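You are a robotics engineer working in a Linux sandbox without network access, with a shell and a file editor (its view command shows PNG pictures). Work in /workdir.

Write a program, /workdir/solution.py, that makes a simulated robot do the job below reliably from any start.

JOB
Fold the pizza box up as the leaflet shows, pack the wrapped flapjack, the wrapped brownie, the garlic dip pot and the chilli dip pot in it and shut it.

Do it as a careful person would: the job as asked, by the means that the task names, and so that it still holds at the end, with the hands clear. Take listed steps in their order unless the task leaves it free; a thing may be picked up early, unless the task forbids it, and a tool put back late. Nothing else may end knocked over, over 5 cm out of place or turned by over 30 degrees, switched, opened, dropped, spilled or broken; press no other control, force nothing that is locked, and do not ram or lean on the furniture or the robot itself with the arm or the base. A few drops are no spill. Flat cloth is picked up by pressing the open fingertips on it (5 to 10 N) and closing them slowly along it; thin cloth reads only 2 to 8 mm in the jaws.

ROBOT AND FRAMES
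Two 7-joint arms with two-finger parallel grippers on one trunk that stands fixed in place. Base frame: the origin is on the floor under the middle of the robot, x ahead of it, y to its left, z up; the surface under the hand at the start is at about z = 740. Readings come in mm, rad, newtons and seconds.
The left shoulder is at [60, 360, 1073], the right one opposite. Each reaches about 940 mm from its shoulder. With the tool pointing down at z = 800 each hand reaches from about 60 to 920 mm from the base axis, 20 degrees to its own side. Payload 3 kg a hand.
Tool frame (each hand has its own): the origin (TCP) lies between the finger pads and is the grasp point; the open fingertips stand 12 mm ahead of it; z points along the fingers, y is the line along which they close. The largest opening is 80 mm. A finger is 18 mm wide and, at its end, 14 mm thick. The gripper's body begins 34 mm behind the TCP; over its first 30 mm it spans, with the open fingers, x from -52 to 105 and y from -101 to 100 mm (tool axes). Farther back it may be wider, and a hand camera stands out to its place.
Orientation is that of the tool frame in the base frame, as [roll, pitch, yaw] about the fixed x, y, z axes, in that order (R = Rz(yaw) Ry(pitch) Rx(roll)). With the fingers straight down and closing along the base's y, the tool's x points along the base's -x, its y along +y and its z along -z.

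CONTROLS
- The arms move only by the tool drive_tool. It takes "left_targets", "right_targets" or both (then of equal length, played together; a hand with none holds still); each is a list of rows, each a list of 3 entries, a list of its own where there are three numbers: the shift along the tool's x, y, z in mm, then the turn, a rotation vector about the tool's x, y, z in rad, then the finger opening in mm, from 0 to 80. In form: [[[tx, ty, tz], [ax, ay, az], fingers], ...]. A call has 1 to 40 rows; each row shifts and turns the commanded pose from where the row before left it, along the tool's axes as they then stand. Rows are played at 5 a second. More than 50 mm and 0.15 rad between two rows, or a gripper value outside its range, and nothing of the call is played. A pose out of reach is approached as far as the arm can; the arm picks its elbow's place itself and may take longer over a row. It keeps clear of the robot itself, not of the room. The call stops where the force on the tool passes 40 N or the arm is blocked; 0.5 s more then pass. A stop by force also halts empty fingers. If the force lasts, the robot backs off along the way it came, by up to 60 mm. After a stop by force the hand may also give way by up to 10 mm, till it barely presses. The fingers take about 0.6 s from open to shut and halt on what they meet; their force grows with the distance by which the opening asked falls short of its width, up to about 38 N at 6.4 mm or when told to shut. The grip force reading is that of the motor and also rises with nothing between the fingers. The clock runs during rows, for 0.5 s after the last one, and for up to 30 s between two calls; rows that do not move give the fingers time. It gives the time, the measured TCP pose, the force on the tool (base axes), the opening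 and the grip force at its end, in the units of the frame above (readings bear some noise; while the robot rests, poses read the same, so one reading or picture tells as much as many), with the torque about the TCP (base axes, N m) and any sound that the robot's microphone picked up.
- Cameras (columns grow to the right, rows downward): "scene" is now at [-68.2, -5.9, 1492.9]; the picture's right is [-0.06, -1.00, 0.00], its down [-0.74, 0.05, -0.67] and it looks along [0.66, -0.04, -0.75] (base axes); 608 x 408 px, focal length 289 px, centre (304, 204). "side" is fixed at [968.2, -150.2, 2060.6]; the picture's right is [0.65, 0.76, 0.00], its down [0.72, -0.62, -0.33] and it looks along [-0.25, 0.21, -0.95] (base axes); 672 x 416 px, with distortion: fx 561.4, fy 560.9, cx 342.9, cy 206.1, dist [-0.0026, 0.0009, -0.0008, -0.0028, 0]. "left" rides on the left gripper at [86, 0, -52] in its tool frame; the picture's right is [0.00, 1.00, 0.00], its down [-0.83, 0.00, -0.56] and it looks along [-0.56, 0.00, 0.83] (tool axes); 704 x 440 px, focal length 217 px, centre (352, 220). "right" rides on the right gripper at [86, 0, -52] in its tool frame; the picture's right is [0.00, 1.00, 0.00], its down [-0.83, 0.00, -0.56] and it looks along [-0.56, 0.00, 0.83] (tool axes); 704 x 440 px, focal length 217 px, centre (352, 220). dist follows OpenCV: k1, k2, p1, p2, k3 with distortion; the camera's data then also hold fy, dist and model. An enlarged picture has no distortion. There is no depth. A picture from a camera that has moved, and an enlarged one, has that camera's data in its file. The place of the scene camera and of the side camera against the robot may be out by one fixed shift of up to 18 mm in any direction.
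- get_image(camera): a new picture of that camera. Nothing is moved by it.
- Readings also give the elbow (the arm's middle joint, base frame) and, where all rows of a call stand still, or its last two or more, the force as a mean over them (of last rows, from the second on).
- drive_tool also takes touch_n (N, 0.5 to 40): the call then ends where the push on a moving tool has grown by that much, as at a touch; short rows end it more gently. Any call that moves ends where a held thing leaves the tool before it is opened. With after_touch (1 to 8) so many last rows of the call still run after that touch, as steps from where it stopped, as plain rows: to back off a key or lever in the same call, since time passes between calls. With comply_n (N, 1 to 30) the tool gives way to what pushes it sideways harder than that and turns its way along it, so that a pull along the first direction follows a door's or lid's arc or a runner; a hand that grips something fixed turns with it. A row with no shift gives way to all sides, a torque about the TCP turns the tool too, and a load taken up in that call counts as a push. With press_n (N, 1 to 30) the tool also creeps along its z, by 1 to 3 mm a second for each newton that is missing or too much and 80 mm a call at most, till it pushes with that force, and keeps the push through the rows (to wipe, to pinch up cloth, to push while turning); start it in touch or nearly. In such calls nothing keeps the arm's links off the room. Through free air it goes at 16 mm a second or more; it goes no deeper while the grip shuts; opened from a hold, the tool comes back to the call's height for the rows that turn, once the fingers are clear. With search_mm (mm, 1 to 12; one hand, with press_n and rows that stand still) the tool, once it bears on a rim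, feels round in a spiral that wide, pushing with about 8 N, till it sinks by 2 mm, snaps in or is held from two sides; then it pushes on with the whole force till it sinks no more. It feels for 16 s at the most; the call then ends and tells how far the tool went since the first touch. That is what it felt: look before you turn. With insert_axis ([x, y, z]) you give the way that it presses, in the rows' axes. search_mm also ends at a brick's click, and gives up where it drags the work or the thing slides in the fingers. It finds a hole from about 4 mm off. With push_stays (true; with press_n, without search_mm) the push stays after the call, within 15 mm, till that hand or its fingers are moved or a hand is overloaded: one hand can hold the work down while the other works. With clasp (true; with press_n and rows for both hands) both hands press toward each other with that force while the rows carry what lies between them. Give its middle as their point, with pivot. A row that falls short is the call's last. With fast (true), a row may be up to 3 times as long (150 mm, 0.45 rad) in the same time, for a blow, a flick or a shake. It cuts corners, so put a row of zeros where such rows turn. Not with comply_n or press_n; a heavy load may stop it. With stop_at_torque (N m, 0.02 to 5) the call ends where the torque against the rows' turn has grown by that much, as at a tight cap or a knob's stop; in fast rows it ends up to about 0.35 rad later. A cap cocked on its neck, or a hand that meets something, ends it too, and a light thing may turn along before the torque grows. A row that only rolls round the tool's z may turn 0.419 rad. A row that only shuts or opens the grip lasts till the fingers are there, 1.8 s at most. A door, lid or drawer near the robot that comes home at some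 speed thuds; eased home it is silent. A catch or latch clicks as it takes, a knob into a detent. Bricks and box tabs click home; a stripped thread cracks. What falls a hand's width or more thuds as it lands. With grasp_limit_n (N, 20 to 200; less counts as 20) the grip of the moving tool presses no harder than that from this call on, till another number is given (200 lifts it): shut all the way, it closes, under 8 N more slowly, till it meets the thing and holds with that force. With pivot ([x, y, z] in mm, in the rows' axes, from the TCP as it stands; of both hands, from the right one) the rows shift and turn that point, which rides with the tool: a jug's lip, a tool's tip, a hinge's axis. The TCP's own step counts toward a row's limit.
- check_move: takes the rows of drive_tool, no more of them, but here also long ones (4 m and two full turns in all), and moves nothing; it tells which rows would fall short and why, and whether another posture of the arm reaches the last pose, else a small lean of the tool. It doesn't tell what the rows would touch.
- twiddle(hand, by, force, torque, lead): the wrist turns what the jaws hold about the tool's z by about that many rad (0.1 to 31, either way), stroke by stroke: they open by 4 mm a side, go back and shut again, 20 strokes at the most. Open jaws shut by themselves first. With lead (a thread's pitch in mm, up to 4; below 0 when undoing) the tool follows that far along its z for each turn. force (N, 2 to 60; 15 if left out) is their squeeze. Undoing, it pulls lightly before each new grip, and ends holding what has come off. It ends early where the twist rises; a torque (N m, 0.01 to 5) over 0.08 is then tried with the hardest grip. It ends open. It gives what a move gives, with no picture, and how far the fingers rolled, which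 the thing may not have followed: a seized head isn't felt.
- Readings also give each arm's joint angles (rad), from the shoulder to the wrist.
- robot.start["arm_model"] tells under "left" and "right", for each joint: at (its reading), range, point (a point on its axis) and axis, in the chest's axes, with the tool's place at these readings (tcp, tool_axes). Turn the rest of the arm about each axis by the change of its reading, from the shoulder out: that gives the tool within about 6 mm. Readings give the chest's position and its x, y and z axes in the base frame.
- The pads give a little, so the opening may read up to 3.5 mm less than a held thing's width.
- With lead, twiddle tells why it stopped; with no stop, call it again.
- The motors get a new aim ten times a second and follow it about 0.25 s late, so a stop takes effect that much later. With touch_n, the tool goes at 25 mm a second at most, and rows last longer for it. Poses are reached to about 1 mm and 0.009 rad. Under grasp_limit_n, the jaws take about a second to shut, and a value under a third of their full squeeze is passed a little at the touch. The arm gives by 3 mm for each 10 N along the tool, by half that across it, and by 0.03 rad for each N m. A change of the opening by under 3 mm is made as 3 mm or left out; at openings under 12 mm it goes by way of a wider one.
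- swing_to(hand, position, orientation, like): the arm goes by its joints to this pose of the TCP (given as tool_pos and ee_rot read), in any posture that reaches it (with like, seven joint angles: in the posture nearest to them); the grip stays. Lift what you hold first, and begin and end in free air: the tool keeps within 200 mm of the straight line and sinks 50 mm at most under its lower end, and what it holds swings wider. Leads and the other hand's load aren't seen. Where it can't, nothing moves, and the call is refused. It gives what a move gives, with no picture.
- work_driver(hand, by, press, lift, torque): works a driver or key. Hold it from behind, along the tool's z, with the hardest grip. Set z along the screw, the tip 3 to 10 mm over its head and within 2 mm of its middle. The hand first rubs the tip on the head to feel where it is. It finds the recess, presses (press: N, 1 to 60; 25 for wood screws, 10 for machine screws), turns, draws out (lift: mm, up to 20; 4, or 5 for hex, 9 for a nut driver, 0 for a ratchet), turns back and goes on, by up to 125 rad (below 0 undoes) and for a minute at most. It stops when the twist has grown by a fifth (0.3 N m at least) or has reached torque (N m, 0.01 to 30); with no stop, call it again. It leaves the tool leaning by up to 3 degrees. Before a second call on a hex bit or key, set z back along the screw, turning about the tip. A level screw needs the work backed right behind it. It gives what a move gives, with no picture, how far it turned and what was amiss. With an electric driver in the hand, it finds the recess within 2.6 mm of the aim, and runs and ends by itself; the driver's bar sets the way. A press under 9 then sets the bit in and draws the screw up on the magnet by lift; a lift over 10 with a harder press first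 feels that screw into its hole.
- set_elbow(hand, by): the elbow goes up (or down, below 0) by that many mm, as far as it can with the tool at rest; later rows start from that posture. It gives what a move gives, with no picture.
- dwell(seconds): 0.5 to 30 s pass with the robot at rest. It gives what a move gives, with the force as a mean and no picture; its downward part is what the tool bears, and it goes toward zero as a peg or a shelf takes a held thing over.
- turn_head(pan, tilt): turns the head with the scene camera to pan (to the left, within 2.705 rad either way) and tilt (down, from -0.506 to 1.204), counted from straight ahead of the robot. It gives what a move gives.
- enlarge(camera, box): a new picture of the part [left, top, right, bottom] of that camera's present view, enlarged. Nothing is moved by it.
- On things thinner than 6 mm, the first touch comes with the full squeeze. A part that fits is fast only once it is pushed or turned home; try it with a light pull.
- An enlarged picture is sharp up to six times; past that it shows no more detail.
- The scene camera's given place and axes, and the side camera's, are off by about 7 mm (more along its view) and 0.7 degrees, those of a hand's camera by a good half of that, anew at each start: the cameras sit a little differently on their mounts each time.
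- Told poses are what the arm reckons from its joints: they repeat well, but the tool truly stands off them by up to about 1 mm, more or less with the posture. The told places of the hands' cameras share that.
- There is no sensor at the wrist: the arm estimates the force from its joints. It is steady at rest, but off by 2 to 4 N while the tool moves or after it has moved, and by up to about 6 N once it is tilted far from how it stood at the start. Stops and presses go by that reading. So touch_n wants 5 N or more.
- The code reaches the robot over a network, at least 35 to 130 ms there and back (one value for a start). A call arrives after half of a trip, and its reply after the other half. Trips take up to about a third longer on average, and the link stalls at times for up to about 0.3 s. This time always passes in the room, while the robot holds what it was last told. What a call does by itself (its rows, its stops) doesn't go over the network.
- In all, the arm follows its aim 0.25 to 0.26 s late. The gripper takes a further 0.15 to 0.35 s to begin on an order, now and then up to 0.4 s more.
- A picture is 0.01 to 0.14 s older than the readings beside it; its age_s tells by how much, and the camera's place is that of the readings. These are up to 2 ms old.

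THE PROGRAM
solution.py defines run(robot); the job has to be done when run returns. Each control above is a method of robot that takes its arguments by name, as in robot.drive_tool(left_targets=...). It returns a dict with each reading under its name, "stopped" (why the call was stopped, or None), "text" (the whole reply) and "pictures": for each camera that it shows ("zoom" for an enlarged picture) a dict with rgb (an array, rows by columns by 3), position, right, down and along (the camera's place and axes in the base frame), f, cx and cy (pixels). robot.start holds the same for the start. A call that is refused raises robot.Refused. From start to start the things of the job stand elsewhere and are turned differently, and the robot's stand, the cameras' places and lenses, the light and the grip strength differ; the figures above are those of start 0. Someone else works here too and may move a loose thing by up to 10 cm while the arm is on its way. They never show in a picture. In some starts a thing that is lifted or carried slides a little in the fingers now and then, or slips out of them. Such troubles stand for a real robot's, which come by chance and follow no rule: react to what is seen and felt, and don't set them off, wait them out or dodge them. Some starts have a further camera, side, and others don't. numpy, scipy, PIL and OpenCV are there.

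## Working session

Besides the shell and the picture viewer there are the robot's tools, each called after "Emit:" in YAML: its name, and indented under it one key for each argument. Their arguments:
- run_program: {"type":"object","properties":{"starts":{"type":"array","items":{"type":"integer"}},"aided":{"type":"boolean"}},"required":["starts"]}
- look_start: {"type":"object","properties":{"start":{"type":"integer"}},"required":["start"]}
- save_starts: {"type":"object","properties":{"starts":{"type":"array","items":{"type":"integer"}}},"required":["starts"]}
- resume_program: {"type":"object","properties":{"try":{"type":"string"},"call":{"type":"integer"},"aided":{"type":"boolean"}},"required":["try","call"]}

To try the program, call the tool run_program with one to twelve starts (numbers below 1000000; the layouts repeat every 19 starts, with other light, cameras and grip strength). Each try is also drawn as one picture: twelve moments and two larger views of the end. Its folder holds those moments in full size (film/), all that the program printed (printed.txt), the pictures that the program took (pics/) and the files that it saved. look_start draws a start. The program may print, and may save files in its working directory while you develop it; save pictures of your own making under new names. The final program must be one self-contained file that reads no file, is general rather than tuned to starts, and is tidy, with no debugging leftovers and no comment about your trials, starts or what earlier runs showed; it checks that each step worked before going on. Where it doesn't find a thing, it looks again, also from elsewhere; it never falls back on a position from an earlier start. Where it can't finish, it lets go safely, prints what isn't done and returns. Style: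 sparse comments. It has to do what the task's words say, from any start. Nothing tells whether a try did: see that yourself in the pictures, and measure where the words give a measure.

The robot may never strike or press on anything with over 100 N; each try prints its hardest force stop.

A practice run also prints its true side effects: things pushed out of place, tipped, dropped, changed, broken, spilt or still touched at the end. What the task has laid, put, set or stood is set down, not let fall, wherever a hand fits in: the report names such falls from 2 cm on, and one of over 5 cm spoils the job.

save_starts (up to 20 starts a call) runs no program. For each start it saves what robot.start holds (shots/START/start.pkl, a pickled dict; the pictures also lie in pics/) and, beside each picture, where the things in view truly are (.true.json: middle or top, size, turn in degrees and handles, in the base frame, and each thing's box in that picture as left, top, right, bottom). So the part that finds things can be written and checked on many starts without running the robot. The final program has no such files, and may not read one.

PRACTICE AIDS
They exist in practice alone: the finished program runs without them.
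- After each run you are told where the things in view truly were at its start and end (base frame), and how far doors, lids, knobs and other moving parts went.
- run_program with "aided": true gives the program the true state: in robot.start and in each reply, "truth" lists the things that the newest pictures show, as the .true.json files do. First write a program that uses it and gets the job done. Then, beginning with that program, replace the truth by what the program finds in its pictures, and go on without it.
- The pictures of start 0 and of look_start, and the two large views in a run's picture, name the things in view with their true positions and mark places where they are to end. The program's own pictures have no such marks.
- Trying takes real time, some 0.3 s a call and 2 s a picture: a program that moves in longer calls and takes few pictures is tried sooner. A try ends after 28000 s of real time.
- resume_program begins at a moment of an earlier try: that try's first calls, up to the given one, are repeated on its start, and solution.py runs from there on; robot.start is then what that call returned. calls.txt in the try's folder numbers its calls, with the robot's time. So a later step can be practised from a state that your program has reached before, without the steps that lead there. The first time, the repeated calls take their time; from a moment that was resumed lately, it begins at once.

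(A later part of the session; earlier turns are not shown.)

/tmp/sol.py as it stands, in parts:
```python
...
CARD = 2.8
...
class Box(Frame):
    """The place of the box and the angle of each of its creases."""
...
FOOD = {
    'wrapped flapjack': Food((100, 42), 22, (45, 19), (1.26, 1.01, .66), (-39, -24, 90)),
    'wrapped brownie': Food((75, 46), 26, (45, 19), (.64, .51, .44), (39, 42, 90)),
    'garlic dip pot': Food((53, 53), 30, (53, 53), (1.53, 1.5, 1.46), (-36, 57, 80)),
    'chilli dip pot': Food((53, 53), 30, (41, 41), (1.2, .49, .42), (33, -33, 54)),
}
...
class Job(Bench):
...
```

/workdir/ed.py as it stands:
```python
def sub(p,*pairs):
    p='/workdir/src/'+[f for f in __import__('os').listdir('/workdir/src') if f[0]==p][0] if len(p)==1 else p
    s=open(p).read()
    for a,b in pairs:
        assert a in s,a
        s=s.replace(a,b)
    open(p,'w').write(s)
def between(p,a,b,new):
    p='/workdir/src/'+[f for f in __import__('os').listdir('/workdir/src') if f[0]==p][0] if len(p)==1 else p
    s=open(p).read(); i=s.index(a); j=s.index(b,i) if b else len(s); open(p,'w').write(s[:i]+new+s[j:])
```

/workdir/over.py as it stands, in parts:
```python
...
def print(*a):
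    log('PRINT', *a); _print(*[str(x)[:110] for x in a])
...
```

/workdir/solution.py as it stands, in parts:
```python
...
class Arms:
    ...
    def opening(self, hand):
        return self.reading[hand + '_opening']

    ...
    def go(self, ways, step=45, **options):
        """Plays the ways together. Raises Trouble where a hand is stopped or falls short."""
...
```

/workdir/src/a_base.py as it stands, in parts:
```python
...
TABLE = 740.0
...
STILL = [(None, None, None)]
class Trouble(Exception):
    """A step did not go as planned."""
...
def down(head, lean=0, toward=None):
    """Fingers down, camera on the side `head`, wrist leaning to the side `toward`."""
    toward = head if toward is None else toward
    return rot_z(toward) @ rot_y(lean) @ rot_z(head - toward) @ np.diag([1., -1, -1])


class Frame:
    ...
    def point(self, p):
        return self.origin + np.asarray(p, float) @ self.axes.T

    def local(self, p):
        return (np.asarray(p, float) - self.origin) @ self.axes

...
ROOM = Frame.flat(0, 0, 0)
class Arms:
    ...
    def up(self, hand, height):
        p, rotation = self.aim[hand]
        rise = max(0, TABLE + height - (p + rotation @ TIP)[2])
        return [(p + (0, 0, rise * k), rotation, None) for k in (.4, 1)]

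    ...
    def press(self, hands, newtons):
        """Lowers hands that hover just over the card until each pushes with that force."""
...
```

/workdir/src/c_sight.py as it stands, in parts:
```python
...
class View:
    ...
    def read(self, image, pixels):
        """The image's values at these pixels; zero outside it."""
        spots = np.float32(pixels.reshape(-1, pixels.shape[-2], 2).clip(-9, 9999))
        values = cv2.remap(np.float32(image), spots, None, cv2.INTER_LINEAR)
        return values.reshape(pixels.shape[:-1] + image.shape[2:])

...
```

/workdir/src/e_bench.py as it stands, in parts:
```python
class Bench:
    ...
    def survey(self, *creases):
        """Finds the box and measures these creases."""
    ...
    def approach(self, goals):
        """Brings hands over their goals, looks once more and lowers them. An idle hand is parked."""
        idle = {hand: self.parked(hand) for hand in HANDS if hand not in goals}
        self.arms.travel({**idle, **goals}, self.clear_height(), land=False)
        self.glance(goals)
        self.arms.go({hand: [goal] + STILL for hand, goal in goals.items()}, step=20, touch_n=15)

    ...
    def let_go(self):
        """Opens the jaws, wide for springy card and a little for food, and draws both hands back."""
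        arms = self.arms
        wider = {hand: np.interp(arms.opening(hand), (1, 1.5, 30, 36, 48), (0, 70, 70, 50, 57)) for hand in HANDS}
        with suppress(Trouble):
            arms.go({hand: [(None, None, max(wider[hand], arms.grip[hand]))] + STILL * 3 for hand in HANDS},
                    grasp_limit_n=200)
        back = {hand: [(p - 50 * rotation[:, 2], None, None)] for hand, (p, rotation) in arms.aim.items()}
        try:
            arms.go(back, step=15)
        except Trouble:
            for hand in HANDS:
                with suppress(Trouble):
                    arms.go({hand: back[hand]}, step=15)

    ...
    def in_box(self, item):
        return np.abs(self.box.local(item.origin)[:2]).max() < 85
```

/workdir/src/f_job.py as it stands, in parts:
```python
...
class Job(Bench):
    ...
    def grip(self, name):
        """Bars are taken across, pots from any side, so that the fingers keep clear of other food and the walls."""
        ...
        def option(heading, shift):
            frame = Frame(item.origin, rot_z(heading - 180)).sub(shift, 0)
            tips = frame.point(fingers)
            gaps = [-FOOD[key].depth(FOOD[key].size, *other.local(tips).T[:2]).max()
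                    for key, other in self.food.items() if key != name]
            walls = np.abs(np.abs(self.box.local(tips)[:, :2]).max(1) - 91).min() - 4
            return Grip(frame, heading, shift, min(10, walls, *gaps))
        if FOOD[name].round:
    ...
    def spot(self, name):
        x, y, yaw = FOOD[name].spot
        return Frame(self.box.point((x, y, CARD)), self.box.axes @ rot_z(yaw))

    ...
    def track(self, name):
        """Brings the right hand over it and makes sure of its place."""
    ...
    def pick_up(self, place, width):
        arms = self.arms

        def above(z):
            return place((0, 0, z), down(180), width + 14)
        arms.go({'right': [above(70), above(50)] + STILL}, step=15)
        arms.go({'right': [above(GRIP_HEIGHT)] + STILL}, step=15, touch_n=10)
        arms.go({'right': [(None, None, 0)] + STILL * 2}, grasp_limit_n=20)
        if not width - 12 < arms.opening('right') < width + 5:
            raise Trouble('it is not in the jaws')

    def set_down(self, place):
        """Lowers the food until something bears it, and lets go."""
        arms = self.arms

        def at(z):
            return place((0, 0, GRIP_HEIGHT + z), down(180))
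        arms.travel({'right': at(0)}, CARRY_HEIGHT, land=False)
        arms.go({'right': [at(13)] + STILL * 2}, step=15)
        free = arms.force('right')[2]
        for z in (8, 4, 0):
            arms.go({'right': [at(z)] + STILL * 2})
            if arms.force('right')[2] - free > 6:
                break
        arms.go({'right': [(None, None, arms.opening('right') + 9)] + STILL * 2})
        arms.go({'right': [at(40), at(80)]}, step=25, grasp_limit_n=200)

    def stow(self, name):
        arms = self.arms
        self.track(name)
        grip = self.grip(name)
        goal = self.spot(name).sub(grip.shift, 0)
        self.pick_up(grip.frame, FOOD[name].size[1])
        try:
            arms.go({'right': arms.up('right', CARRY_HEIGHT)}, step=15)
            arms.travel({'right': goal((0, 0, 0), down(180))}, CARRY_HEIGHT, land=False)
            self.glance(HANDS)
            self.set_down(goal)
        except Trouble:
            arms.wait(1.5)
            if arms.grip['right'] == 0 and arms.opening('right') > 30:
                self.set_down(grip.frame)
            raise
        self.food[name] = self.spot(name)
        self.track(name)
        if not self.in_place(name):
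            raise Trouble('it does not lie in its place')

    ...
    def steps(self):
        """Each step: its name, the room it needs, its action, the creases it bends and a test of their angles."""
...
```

```bash
cd /workdir; python3 - <<'E'
from ed import *
sub('f',
("if not width - 12 < arms.opening('right') < width + 5:", "if not width - 16 < arms.opening('right') < width + 5:"),
('''    def set_down(self, place):
        """Lowers the food until something bears it, and lets go."""''','''    def set_down(self, place, width):
        """Lowers the food until something bears it, and opens past its widest part: a pot may be held under its rim."""'''),
("[(None, None, arms.opening('right') + 9)]","[(None, None, width + 8)]"),
("        arms = self.arms\n        self.track(name)\n        grip = self.grip(name)\n        goal = self.spot(name).sub(grip.shift, 0)\n        self.pick_up(grip.frame, FOOD[name].size[1])",
 "        arms, width = self.arms, FOOD[name].size[1]\n        self.track(name)\n        grip = self.grip(name)\n        goal = self.spot(name).sub(grip.shift, 0)\n        self.pick_up(grip.frame, width)"),
("self.set_down(goal)","self.set_down(goal, width)"),
("self.set_down(grip.frame)","self.set_down(grip.frame, width)"),
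)
sub('e',("(1, 1.5, 30, 36, 48), (0, 70, 70, 50, 57))","(1, 1.5, 30, 36), (0, 70, 70, 61))"))
E
./build; cp solution.py keep_086.py; python3 - <<'E'
import pickle,zlib
S=pickle.loads(zlib.decompress(open('/workdir/runs/074_start39/states.pkl','rb').read()))
print(list(S)); print([ (k,type(v)) for k,v in enumerate(S[[k for k in S if k.startswith('garlic')][0]])])
E
sed -n 80,130p over.py
```

```text
['first side eased', 'second side eased', 'first side up', 'second side up', 'back ears in', 'front ears in', 'front wall eased', 'front wall up', 'front wall rolled over', 'back wall up', 'first wing in', 'second wing in', 'flap in', 'wrapped flapjack packed', 'wrapped brownie packed', 'garlic dip pot packed', 'chilli dip pot packed', 'food counted', 'lid shut']
[(0, <class 'int'>), (1, <class 'dict'>)]
_wrap(Bench, 'glance', lambda j, r, *c: log(f'  == glance @{j.robot.n}', _err(j), _ag(), j.robot.changes()))
def _food(j, r, name, *a):
    t = j.robot.true.get(name)
    log(f'  == food @{j.robot.n}', name, None if r is None else np.r_[r.origin, r.yaw], '' if t is None or r is None else f'err {np.r_[(r.origin - t[:3])[:2], wrap(r.yaw - t[3], 180)]}', SC)
    SC.clear()
SC = []
_match = match_food
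def match_food(*a):
    r = _match(*a); SC.append(round(float(r[1]), 2)); return r
_wrap(Bench, 'find_food', _food); _wrap(Bench, 'see_food', _food)
_wrap(Table, 'better_place', lambda t, r, needs, box: r is not None and log('  == move to', r, 'margin', t.margin(needs, box.place[None]), '->', t.margin(needs, r[None]), 'edge', t.edge))
VIEWS = {}
def _view(j, v, camera, *a):
    r = {k: x for k, x in j.arms.reading.items() if k.startswith(HANDS)}
    VIEWS[j.robot.n] = dict(camera=camera, reading=r, place=j.box.place, fold=j.box.fold, true=dict(j.robot.true), errors=dict(j.errors), white=v.white, where=j.robot.where(), food={k: f.place for k, f in j.food.items()})
    open('views.pkl', 'wb').write(pickle.dumps(VIEWS))
_wrap(Bench, 'view', _view)
_carry = Job.carry_out
def _dump(j):
    d = {k: v for k, v in j.__dict__.items() if k not in ('robot', 'arms', 'scene', 'box', 'table', 'food', 'start')}
    return dict(d=d, box=(j.box.place, j.box.fold), food={k: (v.origin, v.axes) for k, v in j.food.items()}, table=dict(j.table.__dict__))
def carry_out(j, name, *a):
    if name in SKIP: return True
    log(f'#### {name} @{j.robot.n} t={j.robot.t}')
    STATES[name] = (j.robot.n, _dump(j)); open('states.pkl', 'wb').write(zlib.compress(pickle.dumps(STATES)))
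    if name == UNTIL: raise SystemExit
    return _carry(j, name, *a)
Job.carry_out = carry_out
STATES, SKIP = {}, []
_init = Job.__init__
def __init__(j, robot):
    _init(j, robot); robot.job = j
    if RESUME:
        name, n, st = pickle.loads(zlib.decompress(base64.b64decode(RESUME)))
        robot.n = n; j.__dict__.update(st['d']); j.box = Box(*st['box']); j.table.__dict__.update(st['table'])
        j.food = {k: Frame(*v) for k, v in st['food'].items()}
        names = [s[0] for s in j.steps()]; SKIP.extend(names[:names.index(name)])
        j.start = lambda: setattr(j, 'scene', j.view('scene'))
Job.__init__ = __init__
_run = run
def run(robot):
    t0 = time.process_time(); spy = Spy(robot)
    try: _run(spy)
    except SystemExit: pass
    except Exception: log(traceback.format_exc()); _print('EXC', traceback.format_exc()[-300:])
    log('END', spy.t, 'cpu', round(time.process_time() - t0), {k: v for k, v in spy.true.items()})
```

```bash
cd /workdir; python3 - <<'E'
from ed import *
sub('f',
("            walls = np.abs(np.abs(self.box.local(tips)[:, :2]).max(1) - 91).min() - 4\n",
 "            walls = ((np.abs(self.box.local(tips)[:, :2]).max(1) - 91) * (-1 if self.in_box(item) else 1)).min() - 4\n"),
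("    def stow(self, name):\n",
'''    def nudge(self, name):
        """Draws food that lies too near a wall toward its spot, with a fingertip on its top."""
        arms, item = self.arms, self.food[name]
        way = (self.spot(name).origin - item.origin) * (1, 1, 0)
        way *= min(1, 25 / norm(way))
        self.approach({'right': ROOM(item.origin + (0, 0, FOOD[name].height + 6 - TABLE), down(250), 0)})
        arms.press(['right'], 5)
        arms.go({'right': [(arms.aim['right'][0] + way, None, None)] + STILL}, step=4)
        arms.go({'right': arms.up('right', 85)})
        self.survey()

    def stow(self, name):
'''),
("        goal = self.spot(name).sub(grip.shift, 0)\n",
 "        if grip.room < -6 and self.in_box(self.food[name]):\n            self.nudge(name)\n            raise Trouble('it lay too near a wall')\n        goal = self.spot(name).sub(grip.shift, 0)\n"),
)
E
cat > probe.py <<'E'
def _start(j):
    j.box = Box((456, 103, 6), {('side',1):89,('side',-1):90,**{(e,s):90 for e in ('front ear','back ear') for s in (1,-1)},'front':89.5,'top':80,'inner':99,'back':31,('wing',1):98,('wing',-1):98,'flap':64})
    j.food = {n: j.spot(n) for n in FOOD}
    j.food['garlic dip pot'] = Frame(j.box.point((-64, 62, CARD)), j.box.axes)
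    j.survey()
    names = [s[0] for s in j.steps()]; SKIP.extend(names[:names.index('garlic dip pot packed')])
Job.start = _start
E
./build dev extra=probe.py
```

```text
(no output)
```

Emit:
resume_program:
  try: "083_start102"
  call: 467
  aided: true

```text
start 102: the program ran to its end; ended at 919 s after 139 calls; force stops 0; side effects: garlic dip was dropped, not set down; garlic dip pot was let fall 7 cm into its place; picture: runs/086_start102/film.png
truly, at the start (base frame, mm): pizza box middle [605.0, 203.0, 741.0], turned 90.0 degrees; wrapped flapjack middle [553.0, -177.0, 761.0], turned -30.0 degrees; pizza box inside top [603.0, 203.0, 743.0], turned 90.0 degrees; wrapped brownie middle [591.0, -110.0, 763.0], turned -30.0 degrees; garlic dip pot middle [476.0, -226.0, 765.0], turned -30.0 degrees; chilli dip pot middle [549.0, -268.0, 765.0], turned -30.0 degrees; green board middle [552.0, -178.0, 745.0], turned -30.0 degrees; small flame crown middle [515.0, -410.0, 757.0], turned -90.0 degrees; pizza box front wall middle [721.0, 203.0, 741.0], turned to -0.0 degrees (shut 90.0, open 0.0); burner cap middle [595.0, -410.0, 748.0], turned -90.0 degrees; pizza box wall top middle [744.0, 203.0, 741.0], turned to 0.0 degrees (shut 90.0, open 0.0); pizza box inner wall middle [766.0, 203.0, 741.0], turned to 0.0 degrees (shut 90.0, open 0.0); pizza box left side middle [605.0, 92.0, 741.0], turned to 0.0 degrees (shut 90.0, open 0.0); pizza box right side middle [604.0, 314.0, 741.0], turned to 0.0 degrees (shut 90.0, open 0.0); pizza box left front ear middle [722.0, 92.0, 741.0], turned to 0.0 degrees (shut 90.0, open 0.0); pizza box right front ear middle [722.0, 314.0, 741.0], turned to 0.0 degrees (shut 90.0, open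 0.0)
truly, at the end (base frame, mm): pizza box middle [402.0, 161.0, 741.0], turned -6.0 degrees; wrapped flapjack middle [361.0, 138.0, 754.0], turned -95.0 degrees; pizza box inside top [403.0, 163.0, 743.0], turned -6.0 degrees; wrapped brownie middle [443.0, 200.0, 756.0], turned -99.0 degrees; garlic dip pot middle [371.0, 224.0, 758.0], turned -59.0 degrees; chilli dip pot middle [433.0, 124.0, 758.0], turned -52.0 degrees; pizza box wall top middle [393.0, 68.0, 781.0], turned to 79.7 degrees (shut 90.0, open 0.0); pizza box right back ear middle [481.0, 247.0, 761.0], turned to 90.2 degrees (shut 90.0, open 0.0); pizza box back wall middle [413.0, 258.0, 761.0], turned to 86.9 degrees (shut 90.0, open 0.0); pizza box lid flap middle [393.0, 76.0, 765.0], turned to 86.1 degrees (shut 90.0, open 0.0); pizza box inner wall middle [393.0, 72.0, 763.0], turned to 99.1 degrees (shut 90.0, open 0.0); pizza box front wall middle [392.0, 65.0, 761.0], turned to 89.3 degrees (shut 90.0, open 0.0); pizza box right lid wing middle [487.0, 157.0, 765.0], turned to 98.4 degrees (shut 90.0, open 0.0); pizza box right side middle [493.0, 152.0, 761.0], turned to 90.0 degrees (shut 90.0, open 0.0); pizza box lid middle [403.0, 168.0, 780.0], turned to 93.3 degrees (shut 90.0, open 0.0); pizza box left back ear middle [343.0, 261.0, 761.0], turned to 90.1 degrees (shut 90.0, open 0.0)
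truly, parts that move: pizza box front wall turns from 90 (shut) to 0 (open) degrees: -0 at the start, -0 to 89.4 on the way, 89.3 at the end; pizza box wall top turns from 90 (shut) to 0 (open) degrees: 0 at the start, 0 to 79.7 on the way, 79.7 at the end; pizza box inner wall turns from 90 (shut) to 0 (open) degrees: 0 at the start, 0 to 99.2 on the way, 99.1 at the end; pizza box left side turns from 90 (shut) to 0 (open) degrees: 0 at the start, 0 to 90.2 on the way, 90 at the end; pizza box right side turns from 90 (shut) to 0 (open) degrees: 0 at the start, 0 to 90 on the way, 90 at the end; pizza box left front ear turns from 90 (shut) to 0 (open) degrees: 0 at the start, 0 to 89.5 on the way, 89.5 at the end; pizza box right front ear turns from 90 (shut) to 0 (open) degrees: 0 at the start, 0 to 89.5 on the way, 89.5 at the end; pizza box left back ear turns from 90 (shut) to 0 (open) degrees: 89.4 at the start, 89.4 to 90.1 on the way, 90.1 at the end
garlic dip pot packed: it lay too near a wall
The box is folded, packed and shut.
```

```bash
cd /workdir; cp keep_086.py solution.py; cut -c1-200 runs/086_start102/log.txt | head -70
```

```text
[1 734] travel:195<survey:780 l[ 59 134 250]F[ 0  1 -1]o70 r[  29 -143  250]F[1 1 1]o67   
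[5 738] travel:195<survey:780 l[ 53 134 250]F[ 0  1 -1]o70 r[  20 -143  250]F[1 1 1]o67   
[9 741] travel:195<survey:780 l[ 59 194 250]F[1 0 0]o70 r[ 20 -83 250]F[1 0 2]o67   Rs=89.2
[13 744] travel:195<survey:780 l[ 42  75 250]F[1 0 0]o70 r[   5 -202  249]F[0 1 2]o67   
  == survey @16 [469.5 105.6   8. ] err [13.5  2.6  2. ] [0.75, 0.75, 0.72, 0.75, 0.75, 0.74, 0.71, 0.71] 
#### garlic dip pot packed @16 t=744.5
  == move to [400 170  -5] margin [-84.7] -> [20.] edge 252.0
[17 749] travel:195<approach:804 l[ 93   1 152]F[ 0  0 -1]o36 r[ -95 -390  230]F[-1  1  3]o67   Ls=90.2
  == glance @18 err [13.5  2.6  2. ] [0.97] Rfe=89.5
[19 756] approach:806<carry:863 l[92  0 16]F[1 1 0]o36   
[20 758] pinch:809<carry:864 l[92  0 16]F[1 1 0]o3g24   box=[471 103 741   8   0] flapjack=[436  72 754 -82   0] brownie=[505 149 756 -82   0] garlic=[402 156 758 -46   0] chilli=[510  74 758 -39   0]
[21 761] lead:847<carry:865 l[30 53 16]F[0 0 1]o3g24   box=[400 167 741  -5   0] flapjack=[360 143 754 -94   0] brownie=[444 205 756 -95   0] garlic=[344 233 758 -58   0] chilli=[432 130 758 -51   0]
[22 763] carry:866<settle:835 l[92  0 16]F[ 1 -1 -1]o36   brownie=[441 206 756 -98   0]
[23 766] travel:195<survey:780 l[ 87 148 250]F[ 0  0 -1]o36 r[ 111 -131  250]F[-2  2  1]o67   
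[27 769] travel:195<survey:780 l[ 85 147 250]F[ 0  0 -1]o36 r[ 107 -132  250]F[-2  2  1]o67   
[31 773] travel:195<survey:780 l[ 80 208 251]F[ 0  0 -1]o36 r[104 -71 249]F[0 2 2]o67   
[35 776] travel:195<survey:780 l[ 91  88 250]F[0 1 0]o36 r[ 115 -190  250]F[0 1 2]o67   
  == survey @38 [401.7 168.4  -4.9] err [1.7 1.4 0.1] [0.69, 0.63, 0.74, 0.74, 0.75, 0.75, 0.81, 0.81] 
[39 780] travel:195<see_food:926 l[ -5 381 251]F[0 0 0]o36 r[ 26 -91  85]F[ 1 -1  2]o56   
[41 782] travel:195<see_food:926 l[ -5 380 251]F[ 0  1 -1]o36 r[ 84 -80  85]F[-1  2  1]o56   
[43 784] travel:195<see_food:926 l[ -5 380 251]F[ 0  0 -1]o36 r[ -34 -103   85]F[1 0 1]o56   
  == food @44 wrapped flapjack None  [0.2, 0.21, 0.11, 0.13, 0.3, 0.3]
  == food @45 wrapped flapjack [362.5 135.  750.  -90. ] err [ 2.5 -8.   4. ] [0.92]
[46 787] travel:195<see_food:926 l[ -5 380 251]F[ 0  0 -1]o36 r[-37 -37  85]F[1 0 1]o56   
  == food @47 wrapped flapjack [359.8 144.8 742.8 -94. ] err [-0.2  1.8  0. ] [0.84, 0.9]
[48 789] travel:195<see_food:926 l[ -5 380 251]F[ 0  0 -2]o36 r[ 89 -12  84]F[0 0 1]o60   
[50 791] travel:195<see_food:926 l[ -5 381 251]F[ 0  0 -1]o36 r[149  -1  85]F[0 0 2]o60   
[52 793] travel:195<see_food:926 l[ -5 380 251]F[ 0  0 -1]o36 r[ 31 -23  86]F[0 2 1]o60   
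  == food @53 wrapped brownie None  [0.17, 0.16, 0.3, 0.29, 0.37, 0.38]
  == food @54 wrapped brownie [443.3 200.1 750.   75. ] err [ 2.3 -5.9 -7. ] [0.79]
[55 796] travel:195<see_food:926 l[ -5 381 251]F[0 0 0]o36 r[39 35 85]F[1 0 2]o60   
  == food @56 wrapped brownie [441.3 207.2 742.8  82. ] err [0.3 1.2 0. ] [0.87, 0.96]
[57 799] travel:195<see_food:926 l[ -5 381 251]F[0 0 0]o36 r[ 97 -87  86]F[-1  2  1]o67   
[59 801] travel:195<see_food:926 l[ -5 380 251]F[0 1 0]o36 r[137 -41  85]F[-1 -1  2]o67   
[61 803] travel:195<see_food:926 l[ -5 380 251]F[0 1 0]o36 r[  59 -133   85]F[0 1 0]o67   green board=[ 552 -178  745  -30    0]
  == food @62 chilli dip pot None  [0.01, 0.03, 0.0, 0.0, 0.0, 0.0]
  == food @63 chilli dip pot [435.  122.5 750.    0. ] err [ 3.  -7.5 51. ] [0.97]
[64 805] travel:195<see_food:926 l[ -5 380 251]F[0 1 0]o36 r[ 37 -43  85]F[1 1 2]o67   
  == food @65 chilli dip pot [431.2 130.4 742.8   0. ] err [-0.8  0.4 51. ] [0.85, 0.94]
[66 810] travel:195<see_food:926 l[ -5 380 251]F[0 1 0]o36 r[-15 -12  85]F[0 0 2]o67   
[68 811] travel:195<see_food:926 l[ -5 380 251]F[0 1 0]o36 r[ -5 -71  85]F[0 0 2]o67   Lfe=89.5
[70 813] travel:195<see_food:926 l[ -5 380 251]F[ 0  1 -1]o36 r[-25  47  85]F[0 0 2]o67   
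  == food @71 garlic dip pot None  [0.12, 0.12, 0.15, 0.14, 0.13, 0.17]
  == food @72 garlic dip pot [345.  222.5 750.    0. ] err [  1.  -10.5  58. ] [0.76]
[73 818] travel:195<see_food:926 l[ -5 380 251]F[ 0  1 -1]o36 r[-61  49  85]F[0 0 2]o67   
  == food @74 garlic dip pot [344.5 233.1 742.8   0. ] err [ 0.5  0.1 58. ] [0.67, 0.94]
[75 822] travel:195<see_food:926 l[ -5 380 251]F[ 0  1 -1]o36 r[-63  60  85]F[0 1 1]o67   
  == food @76 garlic dip pot [344.  233.1 742.8   0. ] err [-0.   0.1 58. ] [0.9, 0.9]
[77 825] travel:195<approach:804 l[ -5 380 251]F[0 1 0]o36 r[-64  59 169]F[1 1 2]o0g18   
  == glance @78 err [1.7 1.4 0.1] [0.94] 
[79 831] approach:806<nudge:1251 r[-63  60  39]F[0 1 1]o0g18   
[80 833] press:217<nudge:1252 r[-64  59  33]F[-1  0  4]o0g18   
[81 835] nudge:1253<stow:1262 r[-39  57  33]F[0 1 4]o0g18   garlic=[368 229 758 -58   0]
[82 836] nudge:1254<stow:1262 r[-39  57  84]F[0 0 1]o0g18   
[83 840] travel:195<survey:780 l[ 86 147 250]F[1 1 1]o36 r[ 109 -131  250]F[0 1 3]o0g17   
  == survey @86 [403.8 168.4  -5.7] err [ 3.8  1.4 -0.7] [0.9] 
PRINT garlic dip pot packed: it lay too near a wall
[87 842] let_go:818 l[ 82 148 250]F[1 1 1]o61 r[ 109 -130  251]F[0 1 3]o0g18   
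[88 844] let_go:822 l[ 82 148 300]F[ 0  1 -2]o61 r[ 108 -130  300]F[1 0 1]o0g18   
[89 846] travel:195<survey:780 l[ 82 149 251]F[ 0  0 -1]o61 r[ 109 -129  250]F[-1  2  1]o0g18   
  == survey @92 [404.1 168.4  -5.8] err [ 4.1  1.4 -0.8] [0.89] 
[93 850] travel:195<see_food:926 l[-12 380 251]F[ 0  0 -1]o61 r[-67  57  85]F[0 0 0]o67   
  == food @94 garlic dip pot [367.  229.1 742.8   0. ] err [-1.   0.1 58. ] [0.9, 0.91]
[95 853] travel:195<see_food:926 l[-13 380 251]F[ 0  0 -1]o61 r[-45  57  85]F[1 1 0]o67   
  == food @96 garlic dip pot [368.  229.1 742.8   0. ] err [-0.   0.1 58. ] [0.93, 0.93]
#### chilli dip pot packed @96 t=852.9
[97 855] travel:195<see_food:926 l[-13 380 251]F[ 1  0 -1]o61 r[ 29 -35  86]F[-1  1  2]o67   
  == food @98 chilli dip pot [432.2 130.4 742.8   0. ] err [ 0.2  0.4 51. ] [0.92, 0.92]
#### food counted @98 t=855.2
[99 858] travel:195<see_food:926 l[-13 380 251]F[ 1  0 -1]o61 r[-43 -29  86]F[0 1 1]o56   
```

```bash
cd /workdir; python3 - <<'E'
from ed import *
sub('f',("        arms.go({'right': arms.up('right', 85)})\n        self.survey()\n","        arms.go({'right': arms.up('right', 85)})\n"))
E
./build; cp solution.py keep_087.py; ./build dev; awk 'length>120' src/*.py
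```

```text
(no output)
```

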